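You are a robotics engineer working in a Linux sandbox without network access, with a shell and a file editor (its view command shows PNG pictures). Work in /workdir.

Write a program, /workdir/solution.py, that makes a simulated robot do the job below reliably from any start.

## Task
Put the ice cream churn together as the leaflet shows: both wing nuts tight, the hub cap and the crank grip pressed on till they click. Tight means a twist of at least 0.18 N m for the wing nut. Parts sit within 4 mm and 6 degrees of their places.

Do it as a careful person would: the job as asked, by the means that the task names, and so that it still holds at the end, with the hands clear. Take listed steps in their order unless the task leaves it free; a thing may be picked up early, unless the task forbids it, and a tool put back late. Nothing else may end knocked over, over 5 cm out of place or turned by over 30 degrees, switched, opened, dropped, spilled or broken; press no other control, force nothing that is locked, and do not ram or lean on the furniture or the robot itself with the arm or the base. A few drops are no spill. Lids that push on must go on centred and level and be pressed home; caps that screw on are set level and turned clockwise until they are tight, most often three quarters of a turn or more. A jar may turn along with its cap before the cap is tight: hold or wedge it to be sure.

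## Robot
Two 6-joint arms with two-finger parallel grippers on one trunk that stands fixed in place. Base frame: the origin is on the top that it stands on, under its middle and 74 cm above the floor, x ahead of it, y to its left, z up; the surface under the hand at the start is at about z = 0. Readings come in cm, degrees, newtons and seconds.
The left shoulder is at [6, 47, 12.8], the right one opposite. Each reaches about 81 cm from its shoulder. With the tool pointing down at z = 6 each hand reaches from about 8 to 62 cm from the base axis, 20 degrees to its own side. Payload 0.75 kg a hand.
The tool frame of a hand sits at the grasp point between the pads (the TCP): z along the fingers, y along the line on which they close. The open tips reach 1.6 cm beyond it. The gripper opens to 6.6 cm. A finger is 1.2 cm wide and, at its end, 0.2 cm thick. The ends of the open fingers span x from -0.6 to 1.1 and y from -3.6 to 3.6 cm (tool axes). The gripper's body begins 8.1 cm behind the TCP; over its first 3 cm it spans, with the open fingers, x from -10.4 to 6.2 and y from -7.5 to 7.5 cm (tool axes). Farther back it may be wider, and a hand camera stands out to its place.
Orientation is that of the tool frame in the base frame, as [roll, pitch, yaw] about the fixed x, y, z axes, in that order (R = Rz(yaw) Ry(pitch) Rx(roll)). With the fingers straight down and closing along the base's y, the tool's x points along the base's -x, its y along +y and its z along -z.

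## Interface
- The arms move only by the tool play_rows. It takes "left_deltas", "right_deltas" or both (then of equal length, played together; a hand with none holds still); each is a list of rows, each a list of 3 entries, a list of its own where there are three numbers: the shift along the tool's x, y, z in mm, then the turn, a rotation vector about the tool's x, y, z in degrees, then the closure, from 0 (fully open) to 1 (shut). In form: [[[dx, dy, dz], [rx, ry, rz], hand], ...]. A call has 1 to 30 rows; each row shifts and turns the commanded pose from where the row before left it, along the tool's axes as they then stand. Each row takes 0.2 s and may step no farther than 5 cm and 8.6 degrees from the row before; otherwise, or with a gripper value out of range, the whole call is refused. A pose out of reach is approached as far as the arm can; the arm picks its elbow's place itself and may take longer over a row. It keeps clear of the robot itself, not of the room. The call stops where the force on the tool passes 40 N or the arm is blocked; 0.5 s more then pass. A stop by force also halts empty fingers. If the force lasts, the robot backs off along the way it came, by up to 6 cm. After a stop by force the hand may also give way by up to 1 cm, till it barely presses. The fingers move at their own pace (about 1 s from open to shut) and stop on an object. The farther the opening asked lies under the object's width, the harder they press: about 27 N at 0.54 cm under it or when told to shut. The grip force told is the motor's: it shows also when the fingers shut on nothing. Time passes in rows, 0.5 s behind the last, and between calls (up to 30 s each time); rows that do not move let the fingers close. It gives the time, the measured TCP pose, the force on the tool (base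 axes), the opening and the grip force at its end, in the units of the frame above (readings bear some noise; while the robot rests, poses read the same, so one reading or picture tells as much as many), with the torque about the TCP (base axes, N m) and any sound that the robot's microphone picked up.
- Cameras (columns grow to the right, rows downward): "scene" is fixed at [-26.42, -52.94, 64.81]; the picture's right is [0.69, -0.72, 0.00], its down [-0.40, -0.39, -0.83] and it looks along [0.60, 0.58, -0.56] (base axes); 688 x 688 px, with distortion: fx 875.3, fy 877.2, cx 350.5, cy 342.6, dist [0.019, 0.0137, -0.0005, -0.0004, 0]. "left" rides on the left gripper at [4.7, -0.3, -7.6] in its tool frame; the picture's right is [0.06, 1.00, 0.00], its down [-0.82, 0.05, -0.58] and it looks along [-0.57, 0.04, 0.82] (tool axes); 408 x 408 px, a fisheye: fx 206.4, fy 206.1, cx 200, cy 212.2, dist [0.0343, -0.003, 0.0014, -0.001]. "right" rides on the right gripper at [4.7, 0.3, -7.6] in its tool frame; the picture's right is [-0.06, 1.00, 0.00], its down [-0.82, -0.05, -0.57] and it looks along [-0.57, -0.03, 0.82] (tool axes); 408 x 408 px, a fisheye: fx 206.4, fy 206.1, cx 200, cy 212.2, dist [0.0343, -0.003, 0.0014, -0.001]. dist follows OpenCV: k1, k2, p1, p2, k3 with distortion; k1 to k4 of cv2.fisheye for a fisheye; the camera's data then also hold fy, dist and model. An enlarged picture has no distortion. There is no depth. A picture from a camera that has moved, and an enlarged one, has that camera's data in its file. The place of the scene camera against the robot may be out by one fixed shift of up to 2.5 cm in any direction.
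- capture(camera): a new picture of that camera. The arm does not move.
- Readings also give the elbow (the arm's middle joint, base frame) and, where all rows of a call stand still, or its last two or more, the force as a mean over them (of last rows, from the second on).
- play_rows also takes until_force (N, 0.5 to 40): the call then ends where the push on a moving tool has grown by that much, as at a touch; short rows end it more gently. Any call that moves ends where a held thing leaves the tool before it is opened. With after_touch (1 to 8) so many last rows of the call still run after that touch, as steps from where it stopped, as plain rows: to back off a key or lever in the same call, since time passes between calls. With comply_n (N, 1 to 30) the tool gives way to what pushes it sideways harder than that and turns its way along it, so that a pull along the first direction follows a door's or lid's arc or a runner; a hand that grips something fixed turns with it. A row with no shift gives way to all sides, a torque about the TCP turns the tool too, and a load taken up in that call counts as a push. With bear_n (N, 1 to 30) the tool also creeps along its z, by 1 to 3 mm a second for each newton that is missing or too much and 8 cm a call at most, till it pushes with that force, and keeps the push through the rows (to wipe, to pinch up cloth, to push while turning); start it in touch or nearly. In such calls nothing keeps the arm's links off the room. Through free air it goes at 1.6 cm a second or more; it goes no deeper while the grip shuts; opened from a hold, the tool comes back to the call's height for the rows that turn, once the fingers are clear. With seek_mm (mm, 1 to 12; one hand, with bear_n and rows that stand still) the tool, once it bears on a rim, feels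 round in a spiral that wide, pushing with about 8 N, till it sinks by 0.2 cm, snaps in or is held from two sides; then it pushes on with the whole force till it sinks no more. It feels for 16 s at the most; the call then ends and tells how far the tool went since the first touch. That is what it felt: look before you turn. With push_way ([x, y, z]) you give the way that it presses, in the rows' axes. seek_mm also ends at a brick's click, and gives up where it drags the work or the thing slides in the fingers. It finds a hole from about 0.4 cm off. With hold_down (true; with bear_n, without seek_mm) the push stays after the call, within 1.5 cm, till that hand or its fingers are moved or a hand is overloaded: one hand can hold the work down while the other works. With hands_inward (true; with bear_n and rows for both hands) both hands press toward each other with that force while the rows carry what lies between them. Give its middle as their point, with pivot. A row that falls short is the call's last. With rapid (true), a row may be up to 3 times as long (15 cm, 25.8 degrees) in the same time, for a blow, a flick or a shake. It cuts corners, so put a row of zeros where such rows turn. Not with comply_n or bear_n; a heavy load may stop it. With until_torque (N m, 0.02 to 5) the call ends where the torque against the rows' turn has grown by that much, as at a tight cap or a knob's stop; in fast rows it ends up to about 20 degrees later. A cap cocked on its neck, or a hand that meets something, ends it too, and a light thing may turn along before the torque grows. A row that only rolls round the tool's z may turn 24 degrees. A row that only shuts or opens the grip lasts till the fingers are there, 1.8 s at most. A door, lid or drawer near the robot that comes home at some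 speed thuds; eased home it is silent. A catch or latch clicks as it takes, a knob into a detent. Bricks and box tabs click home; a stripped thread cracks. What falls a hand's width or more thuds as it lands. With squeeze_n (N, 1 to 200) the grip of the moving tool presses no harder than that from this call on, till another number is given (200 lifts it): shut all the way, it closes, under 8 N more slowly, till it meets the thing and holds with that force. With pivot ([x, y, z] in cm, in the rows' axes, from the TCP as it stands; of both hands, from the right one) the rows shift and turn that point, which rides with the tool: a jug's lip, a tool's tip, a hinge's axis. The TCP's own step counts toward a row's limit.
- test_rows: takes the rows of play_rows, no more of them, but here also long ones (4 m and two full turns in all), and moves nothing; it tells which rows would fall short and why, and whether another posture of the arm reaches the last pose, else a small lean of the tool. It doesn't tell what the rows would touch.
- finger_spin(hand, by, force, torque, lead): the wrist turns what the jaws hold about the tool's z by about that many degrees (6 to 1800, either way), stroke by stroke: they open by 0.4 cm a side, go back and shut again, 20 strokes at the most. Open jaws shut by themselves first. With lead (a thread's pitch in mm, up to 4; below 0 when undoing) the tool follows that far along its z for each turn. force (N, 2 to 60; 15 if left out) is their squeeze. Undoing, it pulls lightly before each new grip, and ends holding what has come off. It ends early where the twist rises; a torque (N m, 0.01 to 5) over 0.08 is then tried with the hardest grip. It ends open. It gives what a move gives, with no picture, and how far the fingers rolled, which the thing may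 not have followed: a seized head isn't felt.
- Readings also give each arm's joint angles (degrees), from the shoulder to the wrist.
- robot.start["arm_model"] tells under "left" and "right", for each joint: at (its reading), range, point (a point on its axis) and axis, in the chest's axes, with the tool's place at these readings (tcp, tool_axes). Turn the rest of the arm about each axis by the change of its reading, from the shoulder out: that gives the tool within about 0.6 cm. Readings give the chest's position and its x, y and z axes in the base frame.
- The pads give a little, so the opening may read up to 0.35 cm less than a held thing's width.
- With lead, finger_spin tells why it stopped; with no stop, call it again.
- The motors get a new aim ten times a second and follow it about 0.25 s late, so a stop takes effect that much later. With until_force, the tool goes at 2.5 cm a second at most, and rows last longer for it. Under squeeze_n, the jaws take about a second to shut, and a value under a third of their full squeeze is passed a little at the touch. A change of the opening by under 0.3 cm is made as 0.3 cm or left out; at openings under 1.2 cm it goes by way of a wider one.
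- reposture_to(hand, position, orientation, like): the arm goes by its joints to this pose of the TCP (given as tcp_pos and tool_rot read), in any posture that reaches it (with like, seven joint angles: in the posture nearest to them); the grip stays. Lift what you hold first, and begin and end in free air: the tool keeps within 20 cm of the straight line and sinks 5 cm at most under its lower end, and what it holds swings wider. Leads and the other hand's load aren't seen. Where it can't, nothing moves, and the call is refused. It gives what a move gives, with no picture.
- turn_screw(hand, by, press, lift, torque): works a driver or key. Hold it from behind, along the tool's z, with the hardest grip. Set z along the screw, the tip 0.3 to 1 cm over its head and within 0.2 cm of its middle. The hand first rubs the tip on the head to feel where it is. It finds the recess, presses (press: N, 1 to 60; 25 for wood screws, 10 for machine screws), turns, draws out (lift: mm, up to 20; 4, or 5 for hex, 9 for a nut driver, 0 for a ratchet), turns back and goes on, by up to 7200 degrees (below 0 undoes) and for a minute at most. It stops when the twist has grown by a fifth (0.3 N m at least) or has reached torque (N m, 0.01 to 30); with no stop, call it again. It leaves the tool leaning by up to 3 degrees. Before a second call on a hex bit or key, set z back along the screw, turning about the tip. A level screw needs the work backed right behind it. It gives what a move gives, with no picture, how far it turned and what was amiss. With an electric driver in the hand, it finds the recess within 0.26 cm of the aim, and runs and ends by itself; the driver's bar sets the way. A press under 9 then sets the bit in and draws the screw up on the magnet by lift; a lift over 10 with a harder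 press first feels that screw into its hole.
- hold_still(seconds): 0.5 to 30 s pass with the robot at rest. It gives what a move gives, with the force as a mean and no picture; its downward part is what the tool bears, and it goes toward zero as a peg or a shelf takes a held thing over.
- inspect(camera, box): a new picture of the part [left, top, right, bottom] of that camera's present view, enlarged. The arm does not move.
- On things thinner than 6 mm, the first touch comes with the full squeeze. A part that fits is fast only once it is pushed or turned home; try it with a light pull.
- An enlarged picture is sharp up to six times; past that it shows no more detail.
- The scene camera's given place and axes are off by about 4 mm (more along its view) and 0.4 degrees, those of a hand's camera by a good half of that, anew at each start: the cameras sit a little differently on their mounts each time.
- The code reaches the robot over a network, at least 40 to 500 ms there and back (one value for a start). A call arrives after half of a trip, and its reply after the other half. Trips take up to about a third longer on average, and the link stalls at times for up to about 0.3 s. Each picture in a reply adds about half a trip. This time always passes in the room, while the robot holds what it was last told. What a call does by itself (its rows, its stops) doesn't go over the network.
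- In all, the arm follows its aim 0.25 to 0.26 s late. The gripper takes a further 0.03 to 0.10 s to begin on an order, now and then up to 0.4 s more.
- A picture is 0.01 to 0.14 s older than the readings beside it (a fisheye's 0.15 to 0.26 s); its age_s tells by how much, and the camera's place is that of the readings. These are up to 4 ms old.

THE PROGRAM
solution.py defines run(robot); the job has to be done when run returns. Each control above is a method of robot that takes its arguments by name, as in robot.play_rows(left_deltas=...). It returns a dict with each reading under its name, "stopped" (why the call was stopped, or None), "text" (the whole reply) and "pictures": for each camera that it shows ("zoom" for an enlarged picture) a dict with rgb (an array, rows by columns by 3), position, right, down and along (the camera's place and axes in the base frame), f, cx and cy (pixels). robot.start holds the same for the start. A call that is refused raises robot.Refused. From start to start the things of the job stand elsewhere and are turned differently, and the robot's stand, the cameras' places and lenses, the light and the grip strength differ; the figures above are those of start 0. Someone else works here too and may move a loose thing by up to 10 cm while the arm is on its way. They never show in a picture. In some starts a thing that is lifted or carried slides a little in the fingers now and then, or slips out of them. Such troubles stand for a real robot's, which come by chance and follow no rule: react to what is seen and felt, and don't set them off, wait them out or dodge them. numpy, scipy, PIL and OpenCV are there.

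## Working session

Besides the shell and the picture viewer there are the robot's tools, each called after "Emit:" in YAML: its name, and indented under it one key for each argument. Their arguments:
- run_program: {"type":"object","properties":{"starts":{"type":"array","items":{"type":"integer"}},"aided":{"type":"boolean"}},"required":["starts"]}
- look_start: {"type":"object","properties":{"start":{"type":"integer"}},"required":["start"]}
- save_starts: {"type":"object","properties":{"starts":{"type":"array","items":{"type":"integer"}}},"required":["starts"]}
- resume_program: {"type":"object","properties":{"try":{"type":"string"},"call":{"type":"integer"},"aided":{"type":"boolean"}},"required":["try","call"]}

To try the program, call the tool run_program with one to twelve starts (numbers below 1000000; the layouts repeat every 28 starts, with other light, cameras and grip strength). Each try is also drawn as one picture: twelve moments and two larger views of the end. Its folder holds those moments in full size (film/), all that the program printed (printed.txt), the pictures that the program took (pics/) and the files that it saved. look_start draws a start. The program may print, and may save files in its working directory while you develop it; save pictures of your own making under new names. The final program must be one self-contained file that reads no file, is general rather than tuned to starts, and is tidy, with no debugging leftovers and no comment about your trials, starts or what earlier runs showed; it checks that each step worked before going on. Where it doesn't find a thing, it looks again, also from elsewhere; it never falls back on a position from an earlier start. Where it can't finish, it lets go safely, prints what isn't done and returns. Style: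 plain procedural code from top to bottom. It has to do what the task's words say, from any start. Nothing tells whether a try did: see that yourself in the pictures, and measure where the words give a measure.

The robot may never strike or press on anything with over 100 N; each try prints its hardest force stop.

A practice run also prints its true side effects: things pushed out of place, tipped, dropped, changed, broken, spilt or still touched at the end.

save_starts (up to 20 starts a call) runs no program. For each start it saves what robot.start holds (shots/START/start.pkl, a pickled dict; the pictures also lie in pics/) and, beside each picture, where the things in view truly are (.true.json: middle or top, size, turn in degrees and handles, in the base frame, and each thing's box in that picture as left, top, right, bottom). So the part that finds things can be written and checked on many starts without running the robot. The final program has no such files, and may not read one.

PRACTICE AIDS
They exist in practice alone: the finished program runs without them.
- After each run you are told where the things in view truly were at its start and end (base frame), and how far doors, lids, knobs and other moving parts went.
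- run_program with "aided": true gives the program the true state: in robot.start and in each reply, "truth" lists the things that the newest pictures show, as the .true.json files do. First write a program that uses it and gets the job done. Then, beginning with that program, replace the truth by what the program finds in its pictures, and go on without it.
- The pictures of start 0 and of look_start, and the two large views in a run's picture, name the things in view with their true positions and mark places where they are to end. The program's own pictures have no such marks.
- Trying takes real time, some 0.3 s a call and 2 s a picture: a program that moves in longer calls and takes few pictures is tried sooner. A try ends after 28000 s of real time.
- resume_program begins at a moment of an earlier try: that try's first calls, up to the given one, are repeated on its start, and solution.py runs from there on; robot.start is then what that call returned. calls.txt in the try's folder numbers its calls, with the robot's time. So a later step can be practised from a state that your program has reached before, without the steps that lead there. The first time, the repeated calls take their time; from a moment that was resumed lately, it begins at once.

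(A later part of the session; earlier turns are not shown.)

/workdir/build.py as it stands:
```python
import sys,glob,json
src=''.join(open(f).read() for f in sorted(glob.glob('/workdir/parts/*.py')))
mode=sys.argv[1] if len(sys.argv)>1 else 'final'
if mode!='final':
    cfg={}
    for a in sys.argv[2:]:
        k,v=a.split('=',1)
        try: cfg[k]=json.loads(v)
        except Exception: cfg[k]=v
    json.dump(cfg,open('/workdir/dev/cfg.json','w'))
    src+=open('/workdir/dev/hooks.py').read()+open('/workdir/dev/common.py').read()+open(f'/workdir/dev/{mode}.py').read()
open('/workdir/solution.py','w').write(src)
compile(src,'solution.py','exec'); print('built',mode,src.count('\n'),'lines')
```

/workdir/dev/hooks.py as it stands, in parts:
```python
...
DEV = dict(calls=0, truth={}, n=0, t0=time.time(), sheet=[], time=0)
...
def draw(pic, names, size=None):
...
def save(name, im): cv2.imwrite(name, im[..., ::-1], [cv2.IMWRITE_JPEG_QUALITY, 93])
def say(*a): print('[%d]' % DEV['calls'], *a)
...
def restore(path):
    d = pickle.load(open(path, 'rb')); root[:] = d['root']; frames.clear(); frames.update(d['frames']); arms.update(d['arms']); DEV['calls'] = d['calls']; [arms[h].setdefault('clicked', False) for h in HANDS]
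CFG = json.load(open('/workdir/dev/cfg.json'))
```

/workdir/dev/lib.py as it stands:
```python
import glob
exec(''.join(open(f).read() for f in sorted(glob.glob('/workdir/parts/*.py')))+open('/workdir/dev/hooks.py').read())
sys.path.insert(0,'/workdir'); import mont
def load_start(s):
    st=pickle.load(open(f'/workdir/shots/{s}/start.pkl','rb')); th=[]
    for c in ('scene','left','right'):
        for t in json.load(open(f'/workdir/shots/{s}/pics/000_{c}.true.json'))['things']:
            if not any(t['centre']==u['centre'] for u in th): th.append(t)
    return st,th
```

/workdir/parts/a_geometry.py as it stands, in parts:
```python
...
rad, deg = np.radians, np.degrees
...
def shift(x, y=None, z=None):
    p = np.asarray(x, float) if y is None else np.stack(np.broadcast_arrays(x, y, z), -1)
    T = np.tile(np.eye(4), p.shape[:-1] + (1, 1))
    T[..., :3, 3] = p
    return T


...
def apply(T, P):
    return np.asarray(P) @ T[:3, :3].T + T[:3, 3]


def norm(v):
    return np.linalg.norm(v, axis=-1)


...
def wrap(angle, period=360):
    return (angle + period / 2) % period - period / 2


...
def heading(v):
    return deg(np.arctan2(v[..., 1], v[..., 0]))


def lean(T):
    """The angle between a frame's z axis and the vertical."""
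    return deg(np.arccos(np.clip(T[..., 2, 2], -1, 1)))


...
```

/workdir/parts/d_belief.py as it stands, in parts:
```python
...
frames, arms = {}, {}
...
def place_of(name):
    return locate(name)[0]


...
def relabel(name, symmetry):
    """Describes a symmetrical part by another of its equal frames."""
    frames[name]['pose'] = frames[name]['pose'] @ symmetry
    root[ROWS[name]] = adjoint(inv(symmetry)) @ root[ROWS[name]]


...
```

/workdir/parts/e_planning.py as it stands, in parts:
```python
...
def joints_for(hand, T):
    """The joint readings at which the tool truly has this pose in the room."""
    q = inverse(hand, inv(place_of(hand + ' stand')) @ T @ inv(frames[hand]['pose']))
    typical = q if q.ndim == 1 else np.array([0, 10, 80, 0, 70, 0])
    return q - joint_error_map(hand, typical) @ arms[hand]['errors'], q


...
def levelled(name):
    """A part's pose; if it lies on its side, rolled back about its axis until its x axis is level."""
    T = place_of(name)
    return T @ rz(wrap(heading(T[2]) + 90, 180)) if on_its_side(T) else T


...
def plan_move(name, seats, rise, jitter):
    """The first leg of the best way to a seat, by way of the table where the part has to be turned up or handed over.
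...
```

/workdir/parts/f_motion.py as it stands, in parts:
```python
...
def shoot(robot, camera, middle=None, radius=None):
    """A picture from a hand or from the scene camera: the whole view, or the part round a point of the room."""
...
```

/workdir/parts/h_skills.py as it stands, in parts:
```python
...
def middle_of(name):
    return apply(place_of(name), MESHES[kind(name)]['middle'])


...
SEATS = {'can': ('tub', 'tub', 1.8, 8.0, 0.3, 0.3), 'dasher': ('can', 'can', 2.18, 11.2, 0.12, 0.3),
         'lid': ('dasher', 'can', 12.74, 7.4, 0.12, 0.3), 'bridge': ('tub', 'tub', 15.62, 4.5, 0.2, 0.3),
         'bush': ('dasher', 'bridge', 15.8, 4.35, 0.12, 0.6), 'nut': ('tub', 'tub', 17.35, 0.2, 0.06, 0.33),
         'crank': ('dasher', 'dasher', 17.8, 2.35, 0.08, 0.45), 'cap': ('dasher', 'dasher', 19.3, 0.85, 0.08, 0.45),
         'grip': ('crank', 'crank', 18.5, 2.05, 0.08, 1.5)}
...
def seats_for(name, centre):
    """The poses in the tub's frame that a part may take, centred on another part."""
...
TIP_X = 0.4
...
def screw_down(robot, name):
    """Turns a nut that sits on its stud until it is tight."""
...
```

View /workdir/pics/a.png

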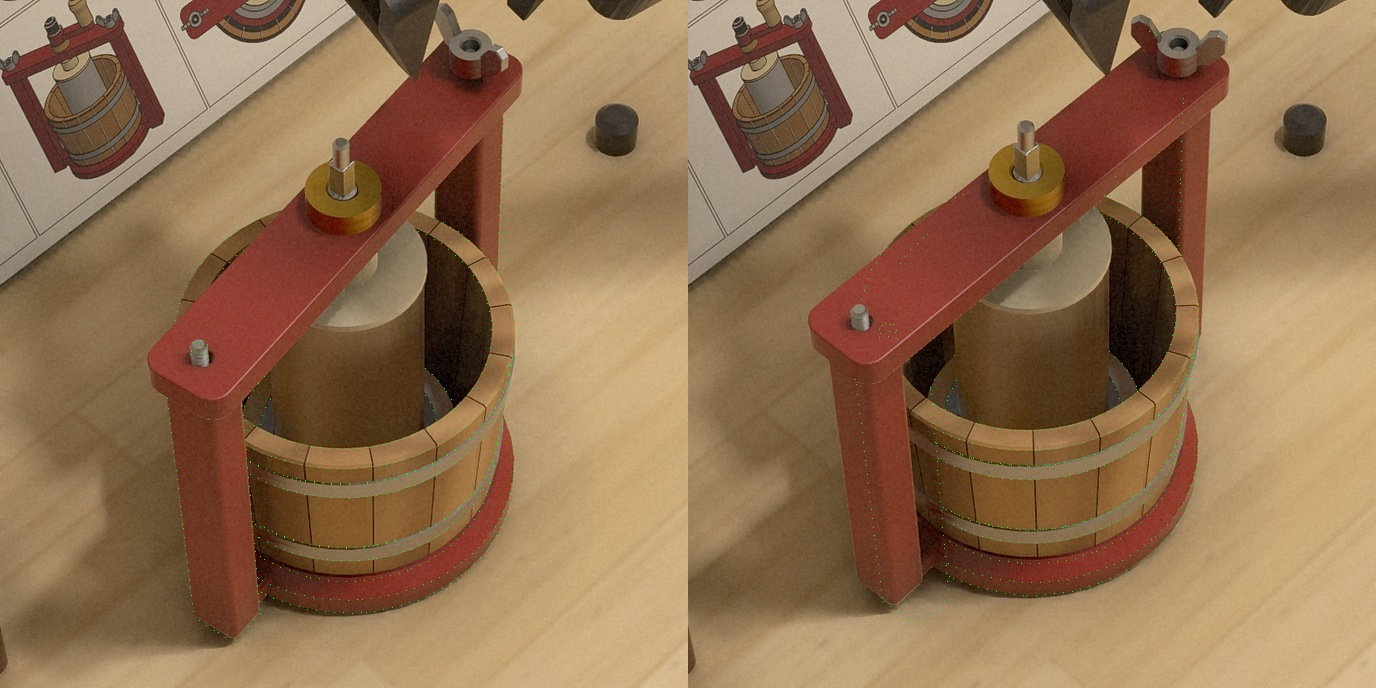

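```bash
cd /workdir; for s in 1 16; do echo == $s; grep "stance\|nut z\|truth.*nut\|more\|confirm.*nut\|Setback\|stopped:\|anew" runs/030_start$s/log.txt | cut -c1-150 | sed 's/belief-truth.*//; s/np.float64//' | awk '/truth/{printf " %s %s %s %s %s\n",$5,$6,$7,$8,$9; next} /more/{printf "(%.0f %.2f)",$3,$4; next} {printf "%s",$0; if ($0 !~ /nut z/) print ""}' | head -75; done
```

```text
== 1
 [14.2, 13.7, 0.8] yaw -101.0
 [38.2, -24.8, 0.8] yaw -106.0
 [32.8, 18.2, 18.4] yaw -17.0
[380]   confirm first nut 0.74 [-0.01 -0.02  0.02] lean 0.3 turn -1.6
[380] stance left ((-1.3601443227552323), 0) -80.0
[387]   confirm first nut 0.74 [-0.01 -0.02  0.03] lean 0.4 turn -1.7
[395]   nut z 17.37 coasted 5 [32.8, 18.2, 18.4] yaw -94.0
[407]   confirm first nut 0.73 [ 0.01  0.02 -0.03] lean 0.3 turn 6.4
[407]   nut z 17.32 coasted 71 [34.0, 18.3, 18.3] yaw 152.0
[416]   nut z 17.32 coasted 16 [33.9, 18.5, 18.3] yaw 98.0
[426]   nut z 17.33 coasted 6 [33.9, 18.5, 18.3] yaw 87.0
[435]   nut z 17.29 coasted 51 [33.9, 18.5, 18.3] yaw -47.0
[444]   nut z 17.27 coasted -18 [34.0, 18.5, 18.2] yaw -118.0
[453]   nut z 17.23 coasted -50 [34.0, 18.5, 18.2] yaw -149.0
[461]   nut z 17.22 coasted 6 [34.0, 18.5, 18.2] yaw 87.0
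[469]   nut z 17.18 coasted 7 [34.0, 18.5, 18.2] yaw -92.0
[477]   nut z 17.14 coasted 48 [34.0, 18.5, 18.1] yaw 130.0
[487]   nut z 17.14 coasted 2 [34.0, 18.5, 18.1] yaw 83.0
[495]   nut z 17.09 coasted 51 [34.0, 18.5, 18.1] yaw -47.0
[504]   nut z 17.09 coasted 1 [34.0, 18.5, 18.1] yaw -99.0
[513]   nut z 17.05 coasted 1 [34.0, 18.5, 18.0] yaw 82.0
[521]   nut z 17.01 coasted 2 [34.0, 18.5, 18.0] yaw -96.0
[530]   nut z 16.97 coasted 5 [34.0, 18.5, 17.9] yaw 86.0
[538]   nut z 16.92 coasted 8 [34.0, 18.5, 17.9] yaw -91.0
[546]   nut z 16.87 coasted 48 [34.0, 18.5, 17.8] yaw 131.0
[559]   nut z 16.86 coasted 3 [34.0, 18.5, 17.8] yaw 72.0
(80 0.31)(81 0.33)[574]   nut z 16.80 coasted 7 [34.1, 18.5, 17.8] yaw -34.0
 [34.1, 18.5, 17.8] yaw -34.0
 [28.9, 2.9, 18.4] yaw -138.0
[625]   confirm second nut 0.75 [0.03 0.   0.04] lean 0.6 turn -0.2
[625] stance left ((-17.124343524205067), 0) -80.0
[637]   confirm second nut 0.71 [0.04 0.01 0.06] lean 0.6 turn -0.2
[645]   nut z 17.39 coasted 46 [28.9, 2.9, 18.3] yaw 111.0
[654]   nut z 17.39 coasted 2 [28.9, 2.9, 18.3] yaw 68.0
[662]   nut z 17.38 coasted -64 [28.9, 2.9, 18.3] yaw 2.0
[670]   nut z 17.36 coasted 7 [28.9, 2.9, 18.3] yaw -108.0
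[679]   nut z 17.33 coasted 0 [28.9, 2.9, 18.3] yaw -114.0
[687]   nut z 17.30 coasted -55 [28.9, 2.9, 18.3] yaw -170.0
[695]   nut z 17.29 coasted 5 [28.9, 2.8, 18.2] yaw 71.0
[703]   nut z 17.26 coasted -30 [28.9, 2.8, 18.2] yaw 35.0
[712]   nut z 17.24 coasted 5 [28.9, 2.8, 18.2] yaw -109.0
[720]   nut z 17.21 coasted -5 [28.9, 2.8, 18.2] yaw -119.0
[728]   nut z 17.19 coasted 50 [28.9, 2.8, 18.1] yaw 116.0
[737]   nut z 17.20 coasted 5 [28.9, 2.8, 18.1] yaw 71.0
[745]   nut z 17.17 coasted -20 [28.9, 2.8, 18.1] yaw 45.0
[754]   nut z 17.14 coasted 2 [28.9, 2.8, 18.1] yaw -112.0
[763]   nut z 17.10 coasted 7 [28.9, 2.8, 18.0] yaw 71.0
[772]   nut z 17.07 coasted -72 [28.9, 2.8, 18.0] yaw -6.0
[781]   nut z 17.06 coasted 7 [28.9, 2.8, 18.0] yaw -108.0
[789]   nut z 17.01 coasted -44 [28.9, 2.8, 18.0] yaw -158.0
[797]   nut z 16.99 coasted 7 [28.9, 2.8, 17.9] yaw 73.0
[806]   nut z 16.97 coasted 4 [28.9, 2.8, 17.9] yaw 70.0
[814]   nut z 16.94 coasted 49 [28.9, 2.8, 17.9] yaw -65.0
[824]   nut z 16.94 coasted 5 [28.9, 2.8, 17.9] yaw -110.0
[832]   nut z 16.92 coasted -32 [28.9, 2.8, 17.9] yaw -147.0
[840]   nut z 16.90 coasted -76 [28.9, 2.8, 17.9] yaw 169.0
Setback with the second nut: the second nut does not get tight.
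[843] stance left ((-62.293906536604105), 0) -140.0
[851]   confirm second nut 0.72 [ 0.02  0.04 -0.46] lean 0.8 turn 6.4
[865]   nut z 16.88 coasted 5 [28.9, 2.8, 17.8] yaw 77.0
[884]   nut z 16.84 coasted -1 [28.8, 2.8, 17.8] yaw -112.0
(-48 0.22)(-43 0.29)(-41 0.28)(-40 0.33)[898]   nut z 16.82 coasted 10 [28.8, 2.8, 17.8] yaw -151.0
 [28.8, 2.8, 17.8] yaw -151.0
Setback with the cap: the cap is not where it was.
[1003] stance left ((-144.71681585636568), 0) -90
[1016] play_rows stopped: None ['heard: snap'] {}
[1025] play_rows stopped: None ['right hand out of reach, approached as far as the arm can: row 14 (row 14: joint 5 at its end (1 is at the shoulder);
Setback with the grip: the right arm does not reach there.
Setback with the grip: the right arm does not reach there.
Setback with the grip: the right arm does not reach there.
Setback with the grip: the right arm does not reach there.
Setback with the grip: the right arm does not reach there.
Setback with the grip: the right arm does not reach there.
    raise Setback('the %s arm does not reach there' % hand)
<run_path>.Setback: the right arm does not reach there
== 16
 [24.8, -14.9, 0.8] yaw -124.0
 [49.5, 3.4, 0.8] yaw 70.0
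 [16.3, 6.8, 18.4] yaw -166.0
[356]   confirm first nut 0.70 [ 0.03 -0.01  0.08] lean 0.3 turn -0.2
[356] stance left ((-76.03375105184007), 0) -110.0
[367]   confirm first nut 0.68 [ 0.04 -0.03  0.12] lean 0.3 turn -0.3
[375]   nut z 17.45 coasted 2 [16.3, 6.8, 18.3] yaw 38.0
[383]   nut z 17.40 coasted 1 [16.3, 6.8, 18.3] yaw -143.0
[391]   nut z 17.36 coasted 2 [16.3, 6.8, 18.2] yaw 38.0
[399]   nut z 17.31 coasted 2 [16.3, 6.8, 18.2] yaw -142.0
[407]   nut z 17.26 coasted 1 [16.3, 6.8, 18.1] yaw 38.0
[416]   nut z 17.22 coasted 7 [16.3, 6.8, 18.1] yaw -136.0
[425]   nut z 17.16 coasted 4 [16.3, 6.8, 18.0] yaw 41.0
[433]   nut z 17.12 coasted 1 [16.3, 6.8, 18.0] yaw -142.0
[441]   nut z 17.06 coasted 2 [16.3, 6.8, 17.9] yaw 38.0
[449]   nut z 17.01 coasted -2 [16.3, 6.8, 17.9] yaw -146.0
[457]   nut z 16.96 coasted 1 [16.3, 6.8, 17.8] yaw 38.0
[466]   nut z 16.91 coasted -84 [16.3, 6.8, 17.8] yaw -47.0
[474]   nut z 16.89 coasted -3 [16.3, 6.8, 17.8] yaw -147.0
(-43 0.16)(-35 0.24)(-32 0.30)(-30 0.30)(-30 0.34)[487]   nut z 16.88 coasted 6 [16.3, 6.8, 17.8] yaw -179.0
 [16.3, 6.8, 17.8] yaw -179.0
[554] play_rows stopped: stopped in row 4 (left hand): the held thing left the tool; the commanded pose is now the measured one ['stopped in row 4 (le
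Setback with the second nut: stopped in row 4 (left hand): the held thing left the tool; the commanded pose is now the measured one.
[567] play_rows stopped: stopped in row 5 (left hand): the held thing left the tool; the commanded pose is now the measured one ['stopped in row 5 (le
Setback with the second nut: stopped in row 5 (left hand): the held thing left the tool; the commanded pose is now the measured one.
 [32.8, 6.7, 18.4] yaw -153.0
[616]   confirm second nut 0.74 [-0.   -0.04  0.07] lean 1.1 turn -2.4
[616] stance left ((-56.853343346802156), 0) -110.0
[624]   confirm second nut 0.68 [ 0.02 -0.02  0.07] lean 1.2 turn -2.6
[632]   nut z 17.37 coasted 5 [32.8, 6.7, 18.4] yaw 60.0
[640]   nut z 17.34 coasted 42 [32.8, 6.7, 18.3] yaw -81.0
[650]   nut z 17.33 coasted 7 [32.8, 6.7, 18.3] yaw -118.0
[658]   nut z 17.29 coasted 41 [32.8, 6.7, 18.3] yaw 98.0
[668]   nut z 17.28 coasted 6 [32.8, 6.7, 18.3] yaw 61.0
[676]   nut z 17.25 coasted -5 [32.8, 6.7, 18.2] yaw 51.0
[684]   nut z 17.22 coasted 42 [32.8, 6.7, 18.2] yaw -82.0
[693]   nut z 17.22 coasted 2 [32.8, 6.7, 18.2] yaw -123.0
[710]   confirm second nut 0.76 [ 0.03  0.01 -0.12] lean 0.5 turn 5.4
[710]   nut z 17.23 coasted 89 [33.2, 8.1, 18.2] yaw 146.0
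[718]   nut z 17.22 coasted 5 [33.2, 8.1, 18.1] yaw 60.0
[727]   nut z 17.18 coasted 46 [33.3, 7.9, 18.1] yaw -78.0
[736]   nut z 17.17 coasted 3 [33.3, 7.9, 18.1] yaw -122.0
[745]   nut z 17.13 coasted 1 [33.3, 8.0, 18.0] yaw 57.0
[753]   nut z 17.08 coasted 44 [33.3, 8.0, 18.0] yaw -79.0
[762]   nut z 17.08 coasted 1 [33.3, 8.0, 18.0] yaw -124.0
[770]   nut z 17.03 coasted 5 [33.3, 8.0, 18.0] yaw 60.0
[782]   confirm second nut 0.74 [-0.01  0.01 -0.34] lean 1.1 turn 4.0
[782]   nut z 17.01 coasted -41 [33.6, 9.3, 17.9] yaw 16.0
[791]   nut z 16.97 coasted 5 [33.6, 9.3, 17.9] yaw -120.0
[800]   nut z 16.92 coasted 46 [33.6, 9.3, 17.9] yaw 102.0
[809]   nut z 16.91 coasted 4 [33.6, 9.3, 17.8] yaw 59.0
[818]   nut z 16.86 coasted -12 [33.6, 9.2, 17.8] yaw -137.0
(18 0.19)(24 0.28)(25 0.30)(26 0.32)[833]   nut z 16.83 coasted 5 [33.6, 9.2, 17.8] yaw 144.0
 [33.6, 9.2, 17.8] yaw 144.0
[930] stance left ((-154.22797152917008), 0) -90
[946] play_rows stopped: None ['heard: snap'] {}
[956] play_rows stopped: None ['right hand out of reach, approached as far as the arm can: row 18 (row 18: joint 5 at its end (1 is at the shoulder); 
Setback with the grip: the right arm does not reach there.
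Setback with the grip: the right arm does not reach there.
Setback with the grip: the right arm does not reach there.
Setback with the grip: the right arm does not reach there.
Setback with the grip: the right arm does not reach there.
Setback with the grip: the right arm does not reach there.
    raise Setback('the %s arm does not reach there' % hand)
<run_path>.Setback: the right arm does not reach there
```

```bash
cd /workdir; cat > dev/xn.py <<'EOF'
_play=play
def play(robot,hand,rows,**o):
    r=_play(robot,hand,rows,**o)
    if DEV.get('on'):
        p=shoot(robot,hand,middle_of(DEV['on']),3.5)
        t=min((t for t in DEV['truth'] if t['name']=='wing nut'),key=lambda t:norm(middle_of(DEV['on'])-t['centre']),default=None)
        T=place_of(hand); tip=apply(T,(TIP_X,0,1.6))-place_of(DEV['on'])[:3,3]
        DEV['n']+=1; save('looks/%03d.jpg'%DEV['n'],draw(p,[DEV['on']]))
        say('    rows',len(rows),'pic',DEV['n'],'q',arms[hand]['joints'],'open %.2f'%arms[hand]['opening'],'hand yaw %.0f'%heading(T[:3,0]),'tip',tip,'nut',t and (t['centre'],t['yaw'],'rel %.0f'%wrap(t['yaw']-heading(T[:3,0]),180)),r[hand+'_torque'][2])
    return r
_confirm=confirm
def confirm(robot,hand,name,h):
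    _confirm(robot,hand,name,h); DEV['on']=name; DEV['k']=DEV.get('k',0)
_ft=find_turn
def find_turn(p,n):
    _ft(p,n); DEV['k']+=1
    if DEV['k']>7: raise Exception('enough')
def main(robot):
    os.makedirs('looks',exist_ok=True); screw_down(robot,CFG['part'])
EOF
python build.py xn resume=/workdir/runs/030_start1/ck_first_nut_on.pkl "part=first nut"; grep "first nut on" runs/030_start1/log.txt
```

```text
built xn 1973 lines
[380] == checkpoint first nut on sim 496 s, real 674 s
```

Emit:
resume_program:
  try: "030_start1"
  call: 380
  aided: true

```text
start 1: the program ran to its end; ended at 619 s after 123 calls; force stops 0; side effects: none; picture: runs/031_start1/film.png
truly, at the start (base frame, cm): churn tub middle [30.8, 10.3, 8.8], turned -105.0 degrees; freezer can middle [19.1, 55.0, 5.8], turned 12.0 degrees; dasher middle [30.8, 26.4, 9.0], turned -61.0 degrees; can lid middle [16.5, 33.5, 1.2], turned 77.0 degrees; churn bridge middle [44.0, 11.4, 0.6], turned -86.0 degrees; brass bush middle [47.5, 7.9, 1.1], turned 93.0 degrees; churn crank middle [37.6, -8.3, 1.4], turned 114.0 degrees; wing nut middle [14.2, 13.7, 0.8], turned -101.0 degrees; wing nut middle [38.2, -24.8, 0.8], turned -106.0 degrees; hub cap middle [16.8, 8.1, 0.9], turned -15.0 degrees; crank grip middle [13.3, 2.5, 1.2], turned 110.0 degrees; dasher block middle [41.8, 39.5, 1.2], turned -90.0 degrees; pump collar middle [37.8, -39.0, 1.7], turned -90.0 degrees; ice cream churn leaflet middle [61.3, 14.9, 13.3], turned -87.0 degrees; dosing cup middle [28.3, -46.0, 2.6], turned -90.0 degrees; square pump jar middle [39.8, -48.0, 5.3], turned -84.0 degrees
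truly, at the end (base frame, cm): churn tub middle [31.7, 11.2, 8.8], turned -93.0 degrees; freezer can middle [31.8, 11.2, 7.6], turned -59.0 degrees; dasher middle [31.8, 11.1, 11.2], turned -93.0 degrees; can lid middle [31.9, 11.1, 13.9], turned 89.0 degrees; churn bridge middle [31.7, 11.1, 16.2], turned -93.0 degrees; brass bush middle [31.8, 11.1, 16.8], turned 98.0 degrees; churn crank middle [37.6, -8.3, 1.4], turned 114.0 degrees; wing nut middle [32.2, 19.4, 18.1], turned 84.0 degrees; wing nut middle [38.2, -24.8, 0.8], turned -106.0 degrees; hub cap middle [16.8, 8.1, 0.9], turned -15.0 degrees; crank grip middle [13.3, 2.5, 1.2], turned 110.0 degrees; dasher block middle [41.8, 39.5, 1.2], turned -90.0 degrees; ice cream churn leaflet middle [61.3, 14.9, 13.3], turned -87.0 degrees; pump stand middle [32.3, -65.0, 1.5], turned -90.0 degrees; pump barrel middle [39.8, -79.0, 6.1], turned -90.0 degrees; dosing cup middle [28.3, -46.0, 2.6], turned -90.0 degrees
Traceback (most recent call last):
  File "solution.py", line 1951, in run
    main(robot)
    ~~~~^^^^^^^
  File "solution.py", line 1973, in main
    os.makedirs('looks',exist_ok=True); screw_down(robot,CFG['part'])
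                                        ~~~~~~~~~~^^^^^^^^^^^^^^^^^^^
  File "solution.py", line 1741, in screw_down
    find_turn(picture, name)
    ~~~~~~~~~^^^^^^^^^^^^^^^
  File "solution.py", line 1971, in find_turn
    if DEV['k']>7: raise Exception('enough')
                   ^^^^^^^^^^^^^^^^^^^^^^^^^
Exception: enough
```

```bash
cd /workdir; grep "rows\|nut z" runs/031_start1/log.txt | cut -c1-200 | sed 's/\[\([0-9]*\)\] */\1 /; s/  */ /g'
```

```text
389 rows 3 pic 5 q [-45.67 17.66 76.27 -3.22 84.97 -32.44] open 4.79 hand yaw 163 tip [-0.06 0.02 0.83] nut ([32.8, 18.2, 18.4], -17.0, 'rel -0') -0.05
391 rows 1 pic 6 q [-45.68 17.49 76.5 -3.2 84.69 -32.44] open 1.98 hand yaw 163 tip [-0.06 0.03 0.83] nut ([32.8, 18.2, 18.4], -17.0, 'rel -0') 0.0
393 rows 18 pic 7 q [-46.69 17.01 76.93 -3.04 84.52 91.21] open 2.01 hand yaw 39 tip [-0.04 -0.06 0.93] nut ([32.8, 18.2, 18.4], -94.0, 'rel 47') 0.01
395 rows 1 pic 8 q [-46.7 17.01 76.93 -3.05 84.53 91.41] open 4.83 hand yaw 39 tip [-0.05 -0.06 0.95] nut ([32.8, 18.2, 18.4], -94.0, 'rel 47') -0.01
397 rows 4 pic 9 q [-46.31 17.02 75.1 -3.23 86.49 86.72] open 4.83 hand yaw 44 tip [0.07 0.09 1.9 ] nut ([32.8, 18.2, 18.4], -94.0, 'rel 42') -0.01
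399 rows 12 pic 10 q [ -45.3 17.69 75.14 -3.26 86.56 -129.48] open 4.83 hand yaw -99 tip [ 0.38 -0.12 1.42] nut ([32.8, 18.2, 18.4], -94.0, 'rel 5') 0.01
401 nut z 17.37 coasted 5
403 rows 4 pic 14 q [ -45.93 16.56 77.65 -3.12 84.67 -134.83] open 4.83 hand yaw -94 tip [-0.1 -0.07 0.84] nut ([32.8, 18.2, 18.4], -94.0, 'rel 0') 0.0
405 rows 1 pic 15 q [ -45.92 16.31 78.05 -3.12 84.23 -134.81] open 2.01 hand yaw -94 tip [-0.11 -0.05 0.8 ] nut ([32.8, 18.2, 18.4], -94.0, 'rel 0') 0.0
407 rows 13 pic 16 q [-46.74 16.64 76.86 -3.02 84.51 90.35] open 2.01 hand yaw 40 tip [-0.03 -0.03 1.19] nut ([32.8, 18.2, 18.3], 88.0, 'rel 48') 0.03
409 rows 1 pic 17 q [-47.04 16.63 76.9 -3.03 84.51 90.75] open 4.83 hand yaw 39 tip [-0.19 -0.16 1.23] nut ([32.8, 18.2, 18.3], 88.0, 'rel 49') 0.03
411 rows 4 pic 18 q [-46.75 16.85 75.11 -3.21 86.6 85.86] open 4.83 hand yaw 44 tip [-0.16 -0.02 2.01] nut ([32.8, 18.2, 18.3], 88.0, 'rel 44') 0.01
413 rows 12 pic 19 q [ -45.64 17.38 75.55 -3.25 86.42 -130.21] open 4.83 hand yaw -99 tip [ 0.17 -0.18 1.43] nut ([32.8, 18.2, 18.3], 88.0, 'rel 7') 0.0
415 nut z 17.33 coasted 7
417 rows 4 pic 23 q [ -45.44 16.29 77.75 -3.5 84.55 -136.9 ] open 4.83 hand yaw -92 tip [0.03 0.1 1. ] nut ([32.8, 18.2, 18.3], 88.0, 'rel -0') -0.01
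419 rows 1 pic 24 q [ -45.44 16.27 77.77 -3.5 84.56 -136.9 ] open 2.01 hand yaw -92 tip [0.02 0.11 1.01] nut ([32.8, 18.2, 18.3], 88.0, 'rel -0') 0.01
421 rows 13 pic 25 q [-45.61 16.53 76.63 -2.95 84.28 90.96] open 2.01 hand yaw 40 tip [0.65 0.4 1.43] nut ([32.8, 18.2, 18.3], -55.0, 'rel 85') 0.03
423 rows 1 pic 26 q [-46. 16.56 76.57 -3.28 84.26 91.68] open 4.75 hand yaw 39 tip [0.39 0.1 1.49] nut ([32.0, 19.3, 18.3], -44.0, 'rel -83') 0.01
425 rows 4 pic 27 q [-46.68 17.17 74.91 -3.13 86.79 86.04] open 4.83 hand yaw 44 tip [-0.09 0. 1.93] nut ([32.0, 19.3, 18.3], -44.0, 'rel -88') 0.03
427 rows 12 pic 28 q [ -45.71 17.79 74.99 -3.24 86.5 -131.29] open 4.83 hand yaw -98 tip [ 0.3 -0.36 1.47] nut ([32.0, 19.3, 18.3], -44.0, 'rel 54') 0.0
429 nut z 17.29 coasted 42
431 rows 30 pic 32 q [-45.87 15.38 79.13 -3.1 84.26 -5.77] open 4.83 hand yaw 137 tip [-0.03 -0.09 0.93] nut ([32.0, 19.3, 18.2], -130.0, 'rel -87') 0.02
433 rows 1 pic 33 q [-45.85 15.37 79.14 -3. 84.27 -5.76] open 3.50 hand yaw 137 tip [ 0. -0.05 0.94] nut ([32.0, 19.3, 18.2], -130.0, 'rel -87') 0.02
435 rows 7 pic 34 q [-46.4 14.73 80.03 -3.03 84.29 91.05] open 3.50 hand yaw 39 tip [-0.02 0.1 0.9 ] nut ([32.2, 19.3, 18.2], 132.0, 'rel -87') 0.05
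437 rows 1 pic 35 q [-46.46 14.59 80.1 -2.94 84.06 91.18] open 4.79 hand yaw 39 tip [0. 0.06 0.96] nut ([32.2, 19.3, 18.2], 132.0, 'rel -87') 0.0
439 rows 4 pic 36 q [-46.46 14.61 78.45 -3.13 85.71 85.91] open 4.79 hand yaw 44 tip [-0.04 -0.01 1.82] nut ([32.2, 19.3, 18.2], 132.0, 'rel 88') 0.05
441 rows 12 pic 37 q [ -45.23 14.45 78.33 -3.27 85.67 -129.6 ] open 4.79 hand yaw -99 tip [ 0.33 -0.2 1.99] nut ([32.2, 19.3, 18.2], 132.0, 'rel 51') -0.03
443 nut z 17.28 coasted 52
445 rows 30 pic 41 q [-45.58 15.33 78.91 -3.17 84.19 -1.26] open 4.79 hand yaw 132 tip [ 0.07 -0.09 1.11] nut ([32.2, 19.3, 18.2], 132.0, 'rel -0') -0.02
447 rows 1 pic 42 q [-45.58 15.33 78.92 -3.17 84.17 -1.26] open 4.79 hand yaw 132 tip [ 0.07 -0.09 1.1 ] nut ([32.2, 19.3, 18.2], 132.0, 'rel -0') 0.03
449 rows 3 pic 43 q [-45.58 15.32 79.32 -3.18 84.09 -1.15] open 4.79 hand yaw 132 tip [-0.03 0.01 0.91] nut ([32.2, 19.3, 18.2], 132.0, 'rel -0') -0.01
451 rows 1 pic 44 q [-45.55 15.58 79.27 -3.19 84.28 -1.13] open 1.98 hand yaw 132 tip [-0.03 0.04 0.76] nut ([32.2, 19.3, 18.2], 132.0, 'rel -0') 0.03
453 rows 7 pic 45 q [-46.16 15.58 80.13 -3.12 84.04 91.25] open 2.01 hand yaw 39 tip [0.03 0.04 0.3 ] nut ([32.2, 19.3, 18.2], 83.0, 'rel 44') -0.01
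455 rows 1 pic 46 q [-46.2 15.57 80.15 -3.02 84.07 91.9 ] open 4.79 hand yaw 39 tip [0.02 0.06 0.32] nut ([32.2, 19.3, 18.2], 83.0, 'rel 44') 0.01
457 rows 4 pic 47 q [-46.16 14.81 78.12 -3.25 85.9 87.11] open 4.79 hand yaw 43 tip [ 0.01 -0.03 1.88] nut ([32.2, 19.3, 18.2], 83.0, 'rel 40') 0.0
459 rows 12 pic 48 q [ -45.14 14.3 78.01 -3.21 85.92 -129.83] open 4.79 hand yaw -99 tip [ 0.28 -0.19 2.28] nut ([32.2, 19.3, 18.2], 83.0, 'rel 2') -0.02
461 nut z 17.27 coasted 2
463 rows 3 pic 52 q [ -45.2 14.26 80.51 -3.13 83.92 -131.57] open 4.79 hand yaw -97 tip [0.08 0.01 0.99] nut ([32.2, 19.3, 18.2], 83.0, 'rel -0') -0.04
465 rows 1 pic 53 q [ -45.2 14.26 80.51 -3.13 83.92 -131.57] open 2.01 hand yaw -97 tip [0.08 0.01 0.99] nut ([32.2, 19.3, 18.2], 83.0, 'rel -0') -0.03
467 rows 13 pic 54 q [-46.22 14.46 79.99 -3.24 83.8 91.03] open 2.01 hand yaw 39 tip [-0.02 -0.06 1.14] nut ([32.2, 19.3, 18.2], -92.0, 'rel 49') 0.03
469 rows 1 pic 55 q [-46.19 14.46 79.99 -3.25 83.94 91.56] open 4.83 hand yaw 39 tip [-0.04 -0.02 1.19] nut ([32.2, 19.3, 18.2], -92.0, 'rel 49') 0.02
471 rows 4 pic 56 q [-46.24 14.81 78.49 -3.13 85.41 86.55] open 4.83 hand yaw 44 tip [ 0.01 -0.06 1.74] nut ([32.2, 19.3, 18.2], -92.0, 'rel 44') 0.0
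473 rows 12 pic 57 q [ -45.1 15.55 78.11 -3.18 85.77 -129.74] open 4.83 hand yaw -99 tip [ 0.4 -0.27 1.44] nut ([32.2, 19.3, 18.2], -92.0, 'rel 7') 0.0
475 nut z 17.23 coasted 7
477 rows 4 pic 61 q [ -45.15 14.2 80.91 -3.16 83.71 -136.9 ] open 4.83 hand yaw -92 tip [0.08 0.1 0.86] nut ([32.2, 19.3, 18.2], -92.0, 'rel -0') -0.04
479 rows 1 pic 62 q [ -45.15 14.17 80.93 -3.16 83.72 -136.9 ] open 2.01 hand yaw -92 tip [0.07 0.11 0.87] nut ([32.2, 19.3, 18.2], -92.0, 'rel -0') 0.03
481 rows 13 pic 63 q [-45.13 14.34 79.93 -2.66 83.69 91.36] open 1.82 hand yaw 40 tip [0.71 0.54 1.29] nut ([32.2, 19.3, 18.1], 129.0, 'rel 89') 0.05
483 rows 1 pic 64 q [-46.25 14.23 80.13 -3.07 83.53 91.69] open 4.83 hand yaw 39 tip [ 0.05 -0.06 1.31] nut ([32.2, 19.4, 18.1], 140.0, 'rel -79') -0.01
485 rows 4 pic 65 q [-46.24 14.49 78.46 -3.22 85.55 86.73] open 4.83 hand yaw 44 tip [-0.05 -0.04 2. ] nut ([32.2, 19.4, 18.1], 140.0, 'rel -84') 0.02
487 rows 12 pic 66 q [ -45.07 15.35 78.27 -3.18 85.78 -130.31] open 4.83 hand yaw -98 tip [ 0.37 -0.19 1.53] nut ([32.2, 19.4, 18.1], 140.0, 'rel 58') 0.02
489 nut z 17.17 coasted 57
491 rows 30 pic 70 q [-45.44 15.24 79.42 -3.25 84.04 -8.51] open 4.83 hand yaw 140 tip [ 0.02 -0. 1.01] nut ([32.2, 19.4, 18.1], 140.0, 'rel 0') 0.02
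493 rows 1 pic 71 q [-45.44 15.27 79.43 -3.27 84.1 -8.31] open 2.01 hand yaw 140 tip [-0. 0.01 0.98] nut ([32.2, 19.4, 18.1], 140.0, 'rel 0') 0.0
495 rows 7 pic 72 q [-46.27 15.14 80.05 -3.25 83.91 92.02] open 1.98 hand yaw 38 tip [ 0.01 -0.13 0.74] nut ([32.2, 19.4, 18.1], 84.0, 'rel 46') 0.05
497 rows 1 pic 73 q [-46.27 15.1 80.12 -3.25 83.78 92.02] open 4.79 hand yaw 38 tip [ 0.02 -0.14 0.75] nut ([32.2, 19.4, 18.1], 84.0, 'rel 46') -0.03
499 rows 4 pic 74 q [-46.32 14.76 78.26 -3.14 85.71 86.95] open 4.79 hand yaw 43 tip [ 0. -0.12 1.95] nut ([32.2, 19.4, 18.1], 84.0, 'rel 41') -0.01
501 rows 12 pic 75 q [ -45. 14.09 78.35 -3.26 85.87 -128.49] open 4.79 hand yaw -100 tip [ 0.27 -0.08 2.35] nut ([32.2, 19.4, 18.1], 84.0, 'rel 4') 0.0
```

```bash
cd /workdir; grep -v "truth\|   pic [0-9]*$" runs/030_start5/log.txt | cut -c1-170 | head -40; grep "truth can\|truth tub" runs/030_start5/log.txt | head -3; echo; sed -n '/second nut done/,$p' runs/030_start9/log.txt | cut -c1-170 | head -24
```

```text
[1]   recognise scene [ 32.75 -18.85   9.41] tub 0.70
[1]   pic 2 left camera f206 left fingers 0.79
[1]   pic 3 right camera f206 right fingers 0.81 tub 0.74
[5]   pic 4 scene f801 tub 0.74
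[6]   recognise scene [41.85 19.8   1.03] block 0.74
[7]   recognise scene [ 49.14 -35.35   0.82] bridge 0.83
[8]   recognise scene [36.99  2.23  9.47] dasher 0.68
[9]   recognise scene [18.4 -3.2  0.5] crank 0.71
[10]   recognise scene [33.2 16.4  0.5] lid 0.73
[11]   recognise scene [49.2 -2.   0.5] bush 0.75
[12]   recognise scene [ 19.6 -30.4   0.5] first nut 0.66
[13]   recognise scene [ 25.6 -38.4   0.5] second nut 0.72
[14]   recognise scene [ 36.  -57.6   0.5] grip 0.00
[15]   recognise scene [ 39.6 -58.    0.5] grip 0.00
[16]   recognise scene [ 39.2 -61.6   0.5] grip 0.00
[17]   recognise scene [ 37.6 -64.8   0.5] grip 0.00
[18]   recognise scene [ 41.6 -64.4   0.5] grip 0.00
[19]   recognise scene [ 30.8 -68.4   0.5] grip 0.00
[20]   recognise scene [ 27.6 -70.    0.5] grip 0.00
[21]   recognise scene [ 53.6 -64.    0.5] grip 0.00
[22]   recognise scene [ 57.6 -62.8   0.5] grip 0.00
[23]   recognise scene [ 30.8 -72.    0.5] grip 0.00
[24]   recognise scene [ 54.8 -69.6   0.5] grip 0.00
[25]   recognise scene [ 71.6 -64.    0.5] grip 0.00
[29]   pic 25 right camera f206 tub 0.78 bridge 0.68 block 0.80 crank 0.79
[30]   recognise right camera [42.8 -4.8  0.5] grip 0.70
[33]   pic 27 right camera f206 tub 0.72 block 0.80 bridge 0.74 crank 0.82
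[34]   recognise right camera [ 44.82 -30.65   2.86] can 0.00
[35]   recognise right camera [35.2 -7.2  0.5] cap 0.00
[36]   recognise right camera [ 39.2 -35.6   0.5] cap 0.76
[41]   pic 31 left camera f206 block 0.78 crank 0.74
[42]   recognise left camera [15.88 38.71  3.03] can 0.00
[45]   pic 33 left camera f206 tub 0.74 block 0.65 crank 0.80
[46]   recognise left camera [ 32.49 -17.72   3.02] can 0.00
[51]   pic 35 right camera f206 tub 0.74 bridge 0.75 crank 0.75
[54]   pic 36 right camera f206 tub 0.77 bridge 0.81 block 0.83 crank 0.73
[58]   pic 37 left camera f206 block 0.80
[59]   recognise left camera [17.81 30.61  4.22] can 0.75
[59] missing []
[59] == checkpoint survey sim 125 s, real 171 s
[59]    truth tub [32.9, -18.9, 8.8] yaw 100.0 tilt 0 | belief-truth [-0.28 -0.47 -0.08] yaw 100 tilt 0.2
[59]    truth can [17.4, 30.2, 5.8] yaw 62.0 tilt 0 | belief-truth [-0.06 -0.17 -0.11] yaw 13 tilt 179.3

[722] == checkpoint second nut done sim 1092 s, real 1355 s
[722]    truth second nut [17.9, -5.3, 17.8] yaw -125.0 tilt 0 | belief-truth [-0.05  0.    0.01] yaw -125 tilt 0.1
[722] plan crank right tilt 10 None
[728]   pic 287 right camera f206 crank 0.70
[728]   pic 288 right camera f739 crank 0.72
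[728]   pic 289 scene f3520 crank 0.70
[732]   pic 290 right camera f206 crank 0.68
[732]   pic 291 right camera f636 crank 0.72
[734] play_rows stopped: None ["right hand out of reach, approached as far as the arm can: row 1 (row 1: the arm would meet the robot's body; short by 0.8 cm and 0.0 degr
[735] play_rows stopped: None ["right hand out of reach, approached as far as the arm can: row 1 (row 1: the arm would meet the robot's body; short by 0.9 cm and 0.0 degr
[736] play_rows stopped: None ["right hand out of reach, approached as far as the arm can: row 1 (row 1: the arm would meet the robot's body; short by 0.7 cm and 0.0 degr
[737] play_rows stopped: None ["right hand out of reach, approached as far as the arm can: row 1 (row 1: the arm would meet the robot's body; short by 0.8 cm and 0.0 degr
[738] play_rows stopped: None ["right hand out of reach, approached as far as the arm can: row 1 (row 1: the arm would meet the robot's body; short by 0.8 cm and 0.0 degr
[739] play_rows stopped: None ["right hand out of reach, approached as far as the arm can: row 1 (row 1: the arm would meet the robot's body; short by 0.8 cm and 0.0 degr
[740] play_rows stopped: None ["right hand out of reach, approached as far as the arm can: row 1 (row 1: the arm would meet the robot's body; short by 1.1 cm and 0.0 degr
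[741] play_rows stopped: None ["right hand out of reach, approached as far as the arm can: row 1 (row 1: the arm would meet the robot's body; short by 1.2 cm and 0.0 degr
Setback with the crank: the fingers missed the crank.
[746]   pic 292 scene f587 tub 0.77 bridge 0.72 block 0.79
[747]   recognise scene [ 15.6 -31.6   0.5] crank 0.70
[747]   pic 293
[747] plan crank right tilt 20 None
[753]   pic 294 right camera f206 crank 0.70
[753]   pic 295 right camera f758 crank 0.73
[753]   pic 296 scene f3520 crank 0.69
```

```bash
cd /workdir; sed -n '/second nut done/,$p' runs/030_start1/log.txt | grep -v " pic " | cut -c1-330 | head -70; for s in 4 16; do echo == $s; sed -n '/cap done/,$p' runs/030_start$s/log.txt | cut -c1-330 | head -24; done
```

```text
[898] == checkpoint second nut done sim 1283 s, real 1509 s
[898]    truth second nut [28.8, 2.8, 17.8] yaw -151.0 tilt 0 | belief-truth [-0.05 -0.05  0.01] yaw -151 tilt 1.0
[898] plan crank right tilt 36 None
[930]    lined [ 0.15 -0.1  -0.12]
[934]    lined [-0.03  0.01 -0.23]
[935]    sink 2.10 [0.01 0.01 0.32] [1.36, 2.68, 0.91]
[936]    felt round 2.4192251388594657 -> 1.5098713718422574
[937]    sink 0.91 [-0.07  0.07  0.36] [3.13, 6.72, 0.69]
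[938]    felt round 1.2703912690779653 -> 0.32172980246153315
[939]    sink -0.05 [-0.09 -0.06  0.41] [2.18, 5.85, 0.68]
[939]   stopped at 0.35871596476267414
[939]    truth crank [32.0, 12.8, 19.5] yaw 73.0 tilt 1 | belief-truth [-0.11 -0.15  0.05] yaw 72 tilt 0.2
[946]   confirm crank 0.83 [-0.08  0.09  0.2 ] lean 5.0 turn 0.4
[946] == checkpoint crank on sim 1352 s, real 1600 s
[946] == checkpoint crank done sim 1352 s, real 1600 s
[946]    truth crank [32.0, 12.9, 19.1] yaw 73.0 tilt 5 | belief-truth [-0.08 -0.14  0.09] yaw 73 tilt 5.0
[946] plan cap left tilt -128 [ 7.16 16.    0.95]
Setback with the cap: the cap is not where it was.
[964]   recognise scene [16.8  8.8  0.5] cap 0.78
[964] plan cap left tilt 0 None
[992]    lined [ 0.04 -0.03  0.26]
[993]    sink 0.60 [-0.03  0.06  0.3 ] [3.41, -4.06, 4.68]
[994]    sink 0.00 [0.03 0.07 0.86] [1.22, -1.82, 15.09]
[995]    felt round 0.8601868004470639 -> 0.5618316114855766
[996]    sink -0.04 [-0.05  0.14  0.22] [2.92, -4.1, 1.44]
[996]   stopped at 0.18190374182589653
[996]    truth cap [31.4, 10.5, 20.3] yaw -2.0 tilt 1 | belief-truth [-0.18  0.11  0.03] yaw -123 tilt 0.2
[1003]   confirm cap 0.83 [-0.01 -0.05  0.1 ] lean 0.6 turn 0.3
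[1003] == checkpoint cap on sim 1443 s, real 1713 s
[1003] stance left (np.float64(-144.71681585636568), 0) -90
[1012]    sink 0.00 [-0.08 -0.12  0.24] [2.38, -3.5, 2.05]
[1012] touch at 0.23737572919290884
[1013]    press 7 [-0.01  0.15 -0.13] [0.17, -0.23, 0.72]
[1014]    press 11 [-0.04  0.22 -0.27] [1.77, -2.49, 9.1]
[1015]    press 15 [-0.04  0.26 -0.29] [1.19, -2.49, 12.19]
[1016] play_rows stopped: None ['heard: snap'] {}
[1016]    press 19 [ 0.06  0.21 -0.39] [-3.09, 3.44, 16.99]
[1022] pressed True [-0.07 -0.06 -0.04] [-0.04  0.01 19.26]
[1022]    truth cap [31.3, 10.6, 20.1] yaw -2.0 tilt 0 | belief-truth [-0.03 -0.05  0.01] yaw -123 tilt 0.6
[1022]    truth crank [32.0, 12.9, 19.2] yaw 74.0 tilt 2 | belief-truth [-0.07 -0.06 -0.05] yaw 74 tilt 2.3
[1022]    truth bush [31.3, 10.6, 16.8] yaw 79.0 tilt 0 | belief-truth [-0.04 -0.06  0.04] yaw -63 tilt 0.6
[1022]    truth dasher [31.3, 10.6, 11.2] yaw -106.0 tilt 1 | belief-truth [-0.01 -0.15  0.05] yaw -109 tilt 0.2
[1022] == checkpoint cap done sim 1464 s, real 1740 s
[1022]    truth cap [31.3, 10.6, 20.1] yaw -2.0 tilt 0 | belief-truth [-0.03 -0.05  0.01] yaw -123 tilt 0.6
[1022] plan grip right tilt 60 None
[1025] play_rows stopped: None ['right hand out of reach, approached as far as the arm can: row 14 (row 14: joint 5 at its end (1 is at the shoulder); short by 0.6 cm and 2.0 degrees)'] {}
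Setback with the grip: the right arm does not reach there.
Setback with the grip: the right arm does not reach there.
Setback with the grip: the right arm does not reach there.
Setback with the grip: the right arm does not reach there.
Setback with the grip: the right arm does not reach there.
Setback with the grip: the right arm does not reach there.
Traceback (most recent call last):
  File "solution.py", line 1951, in run
    main(robot)
    ~~~~^^^^^^^
  File "solution.py", line 1959, in main
    if not CFG.get('resume'): return real_run(robot)
                                     ~~~~~~~~^^^^^^^
  File "solution.py", line 1841, in run
    empty_hands(robot)
    ~~~~~~~~~~~^^^^^^^
  File "solution.py", line 1778, in empty_hands
    draw_back(robot, hand)
    ~~~~~~~~~^^^^^^^^^^^^^
  File "solution.py", line 1759, in draw_back
    go_straight(robot, hand, place_of(hand) @ shift(0, 0, -2.5), 1.0)
    ~~~~~~~~~~~^^^^^^^^^^^^^^^^^^^^^^^^^^^^^^^^^^^^^^^^^^^^^^^^^^^^^^
  File "solution.py", line 1049, in go_straight
    raise Setback('the %s arm does not reach there' % hand)
== 4
[757] == checkpoint cap done sim 1121 s, real 1327 s
[757]    truth cap [29.4, 5.2, 20.1] yaw 140.0 tilt 0 | belief-truth [ 0.03 -0.03 -0.02] yaw 65 tilt 0.2
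[757] plan grip right tilt 52 None
Setback with the grip: no clear way for the right arm.
[761]   pic 284 scene f760 tub 0.74 block 0.79 bridge 0.74 crank 0.62
[762]   recognise scene [ 30.4 -21.6   0.5] grip 0.63
[762]   pic 285
[762] plan grip right tilt 60 None
Setback with the grip: no clear way for the right arm.
[764]   pic 286 scene f760 tub 0.74 block 0.80 bridge 0.76 crank 0.62
[765]   recognise scene [ 30.4 -21.6   0.5] grip 0.63
[765]   pic 287
[765] plan grip right tilt 60 None
Setback with the grip: no clear way for the right arm.
[767]   pic 288 scene f760 tub 0.74 block 0.79 bridge 0.74 crank 0.62
[768]   recognise scene [ 30.4 -21.6   0.5] grip 0.63
[768]   pic 289
[768] plan grip right tilt 60 None
Setback with the grip: no clear way for the right arm.
[770]   pic 290 scene f760 tub 0.73 bridge 0.75 block 0.80 crank 0.62
[771]   recognise scene [ 30.4 -21.6   0.5] grip 0.62
[771]   pic 291
[771] plan grip right tilt 60 None
Setback with the grip: no clear way for the right arm.
== 16
[952] == checkpoint cap done sim 1266 s, real 1466 s
[952]    truth cap [25.5, 7.8, 20.1] yaw 100.0 tilt 0 | belief-truth [ 0.03 -0.06  0.03] yaw 68 tilt 0.9
[952] plan grip right tilt 52 None
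[956] play_rows stopped: None ['right hand out of reach, approached as far as the arm can: row 18 (row 18: joint 5 at its end (1 is at the shoulder); short by 0.6 cm and 3.0 degrees)'] {}
Setback with the grip: the right arm does not reach there.
Setback with the grip: the right arm does not reach there.
Setback with the grip: the right arm does not reach there.
Setback with the grip: the right arm does not reach there.
Setback with the grip: the right arm does not reach there.
Setback with the grip: the right arm does not reach there.
Traceback (most recent call last):
  File "solution.py", line 1951, in run
    main(robot)
    ~~~~^^^^^^^
  File "solution.py", line 1959, in main
    if not CFG.get('resume'): return real_run(robot)
                                     ~~~~~~~~^^^^^^^
  File "solution.py", line 1841, in run
    empty_hands(robot)
    ~~~~~~~~~~~^^^^^^^
  File "solution.py", line 1778, in empty_hands
    draw_back(robot, hand)
    ~~~~~~~~~^^^^^^^^^^^^^
  File "solution.py", line 1759, in draw_back
```

```bash
cd /workdir; cat > dev/t9.py <<'EOF'
exec(open('/workdir/dev/lib.py').read())
for s in (1,4,16):
    restore('/workdir/runs/030_start%d/ck_cap_done.pkl'%s); name='grip'
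    _, base, _, height, _, _ = SEATS[name]
    hand,same,grasp,stops=plan_move(name, place_of('tub') @ seats_for(name, base), height + 2, 0)
    print(s,hand,lean(place_of(name)),place_of(name)[:3,3],place_of(name)[:3,2], 'tilt',deg(np.arctan2(-grasp[2,0],-grasp[2,2])))
    T=levelled(name)@same@grasp; print('planned',joints_for(hand,T)[0],joints_for(hand,T@shift(0,0,-6))[0],T[:3,2])
    relabel(name,same); T=levelled(name)@grasp; print('used',joints_for(hand,T)[0],joints_for(hand,T@shift(0,0,-6))[0],T[:3,2])
EOF
python dev/t9.py
```

```text
1 right 85.43606905963408 [12.72  4.98  1.04] [ 0.33 -0.94  0.08] tilt 60.00000000000001
planned [ 74.52  34.38  92.96  26.53  34.16 131.27] [ 72.43  25.46  94.85  23.83  41.3  133.25] [-0.14  0.41 -0.9 ]
used [  99.44   53.77  110.46 -126.13   77.84 -102.91] [ 108.47   51.68  117.94 -117.92   82.6   -99.53] [ 0.65  0.76 -0.04]
4 right 85.48478319455164 [ 33.53 -22.78   1.05] [-0.99  0.13  0.08] tilt 52.0
planned [ 64.    19.83 120.34 -54.43  43.11 -64.41] [ 70.22  10.74 119.34 -45.47  53.09 -70.86] [ 0.55 -0.07 -0.83]
used [  72.43   63.23   80.49  -54.82  112.98 -118.63] [  77.67   68.01   67.93  -52.61  120.43 -123.08] [ 0.51 -0.86 -0.05]
16 right 85.51527031929656 [ 47.91 -14.52   1.05] [-0.97 -0.22  0.08] tilt 52.0
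planned [  46.64   35.49   94.59  -42.88   28.46 -114.33] [  49.47   25.74   98.64  -38.     34.27 -118.01] [ 0.54  0.12 -0.83]
used [ 23.89  53.44 110.23 136.75  75.52 102.14] [ 16.08  50.83 119.57 129.92  81.47  98.51] [ 0.43  0.9  -0.05]
```

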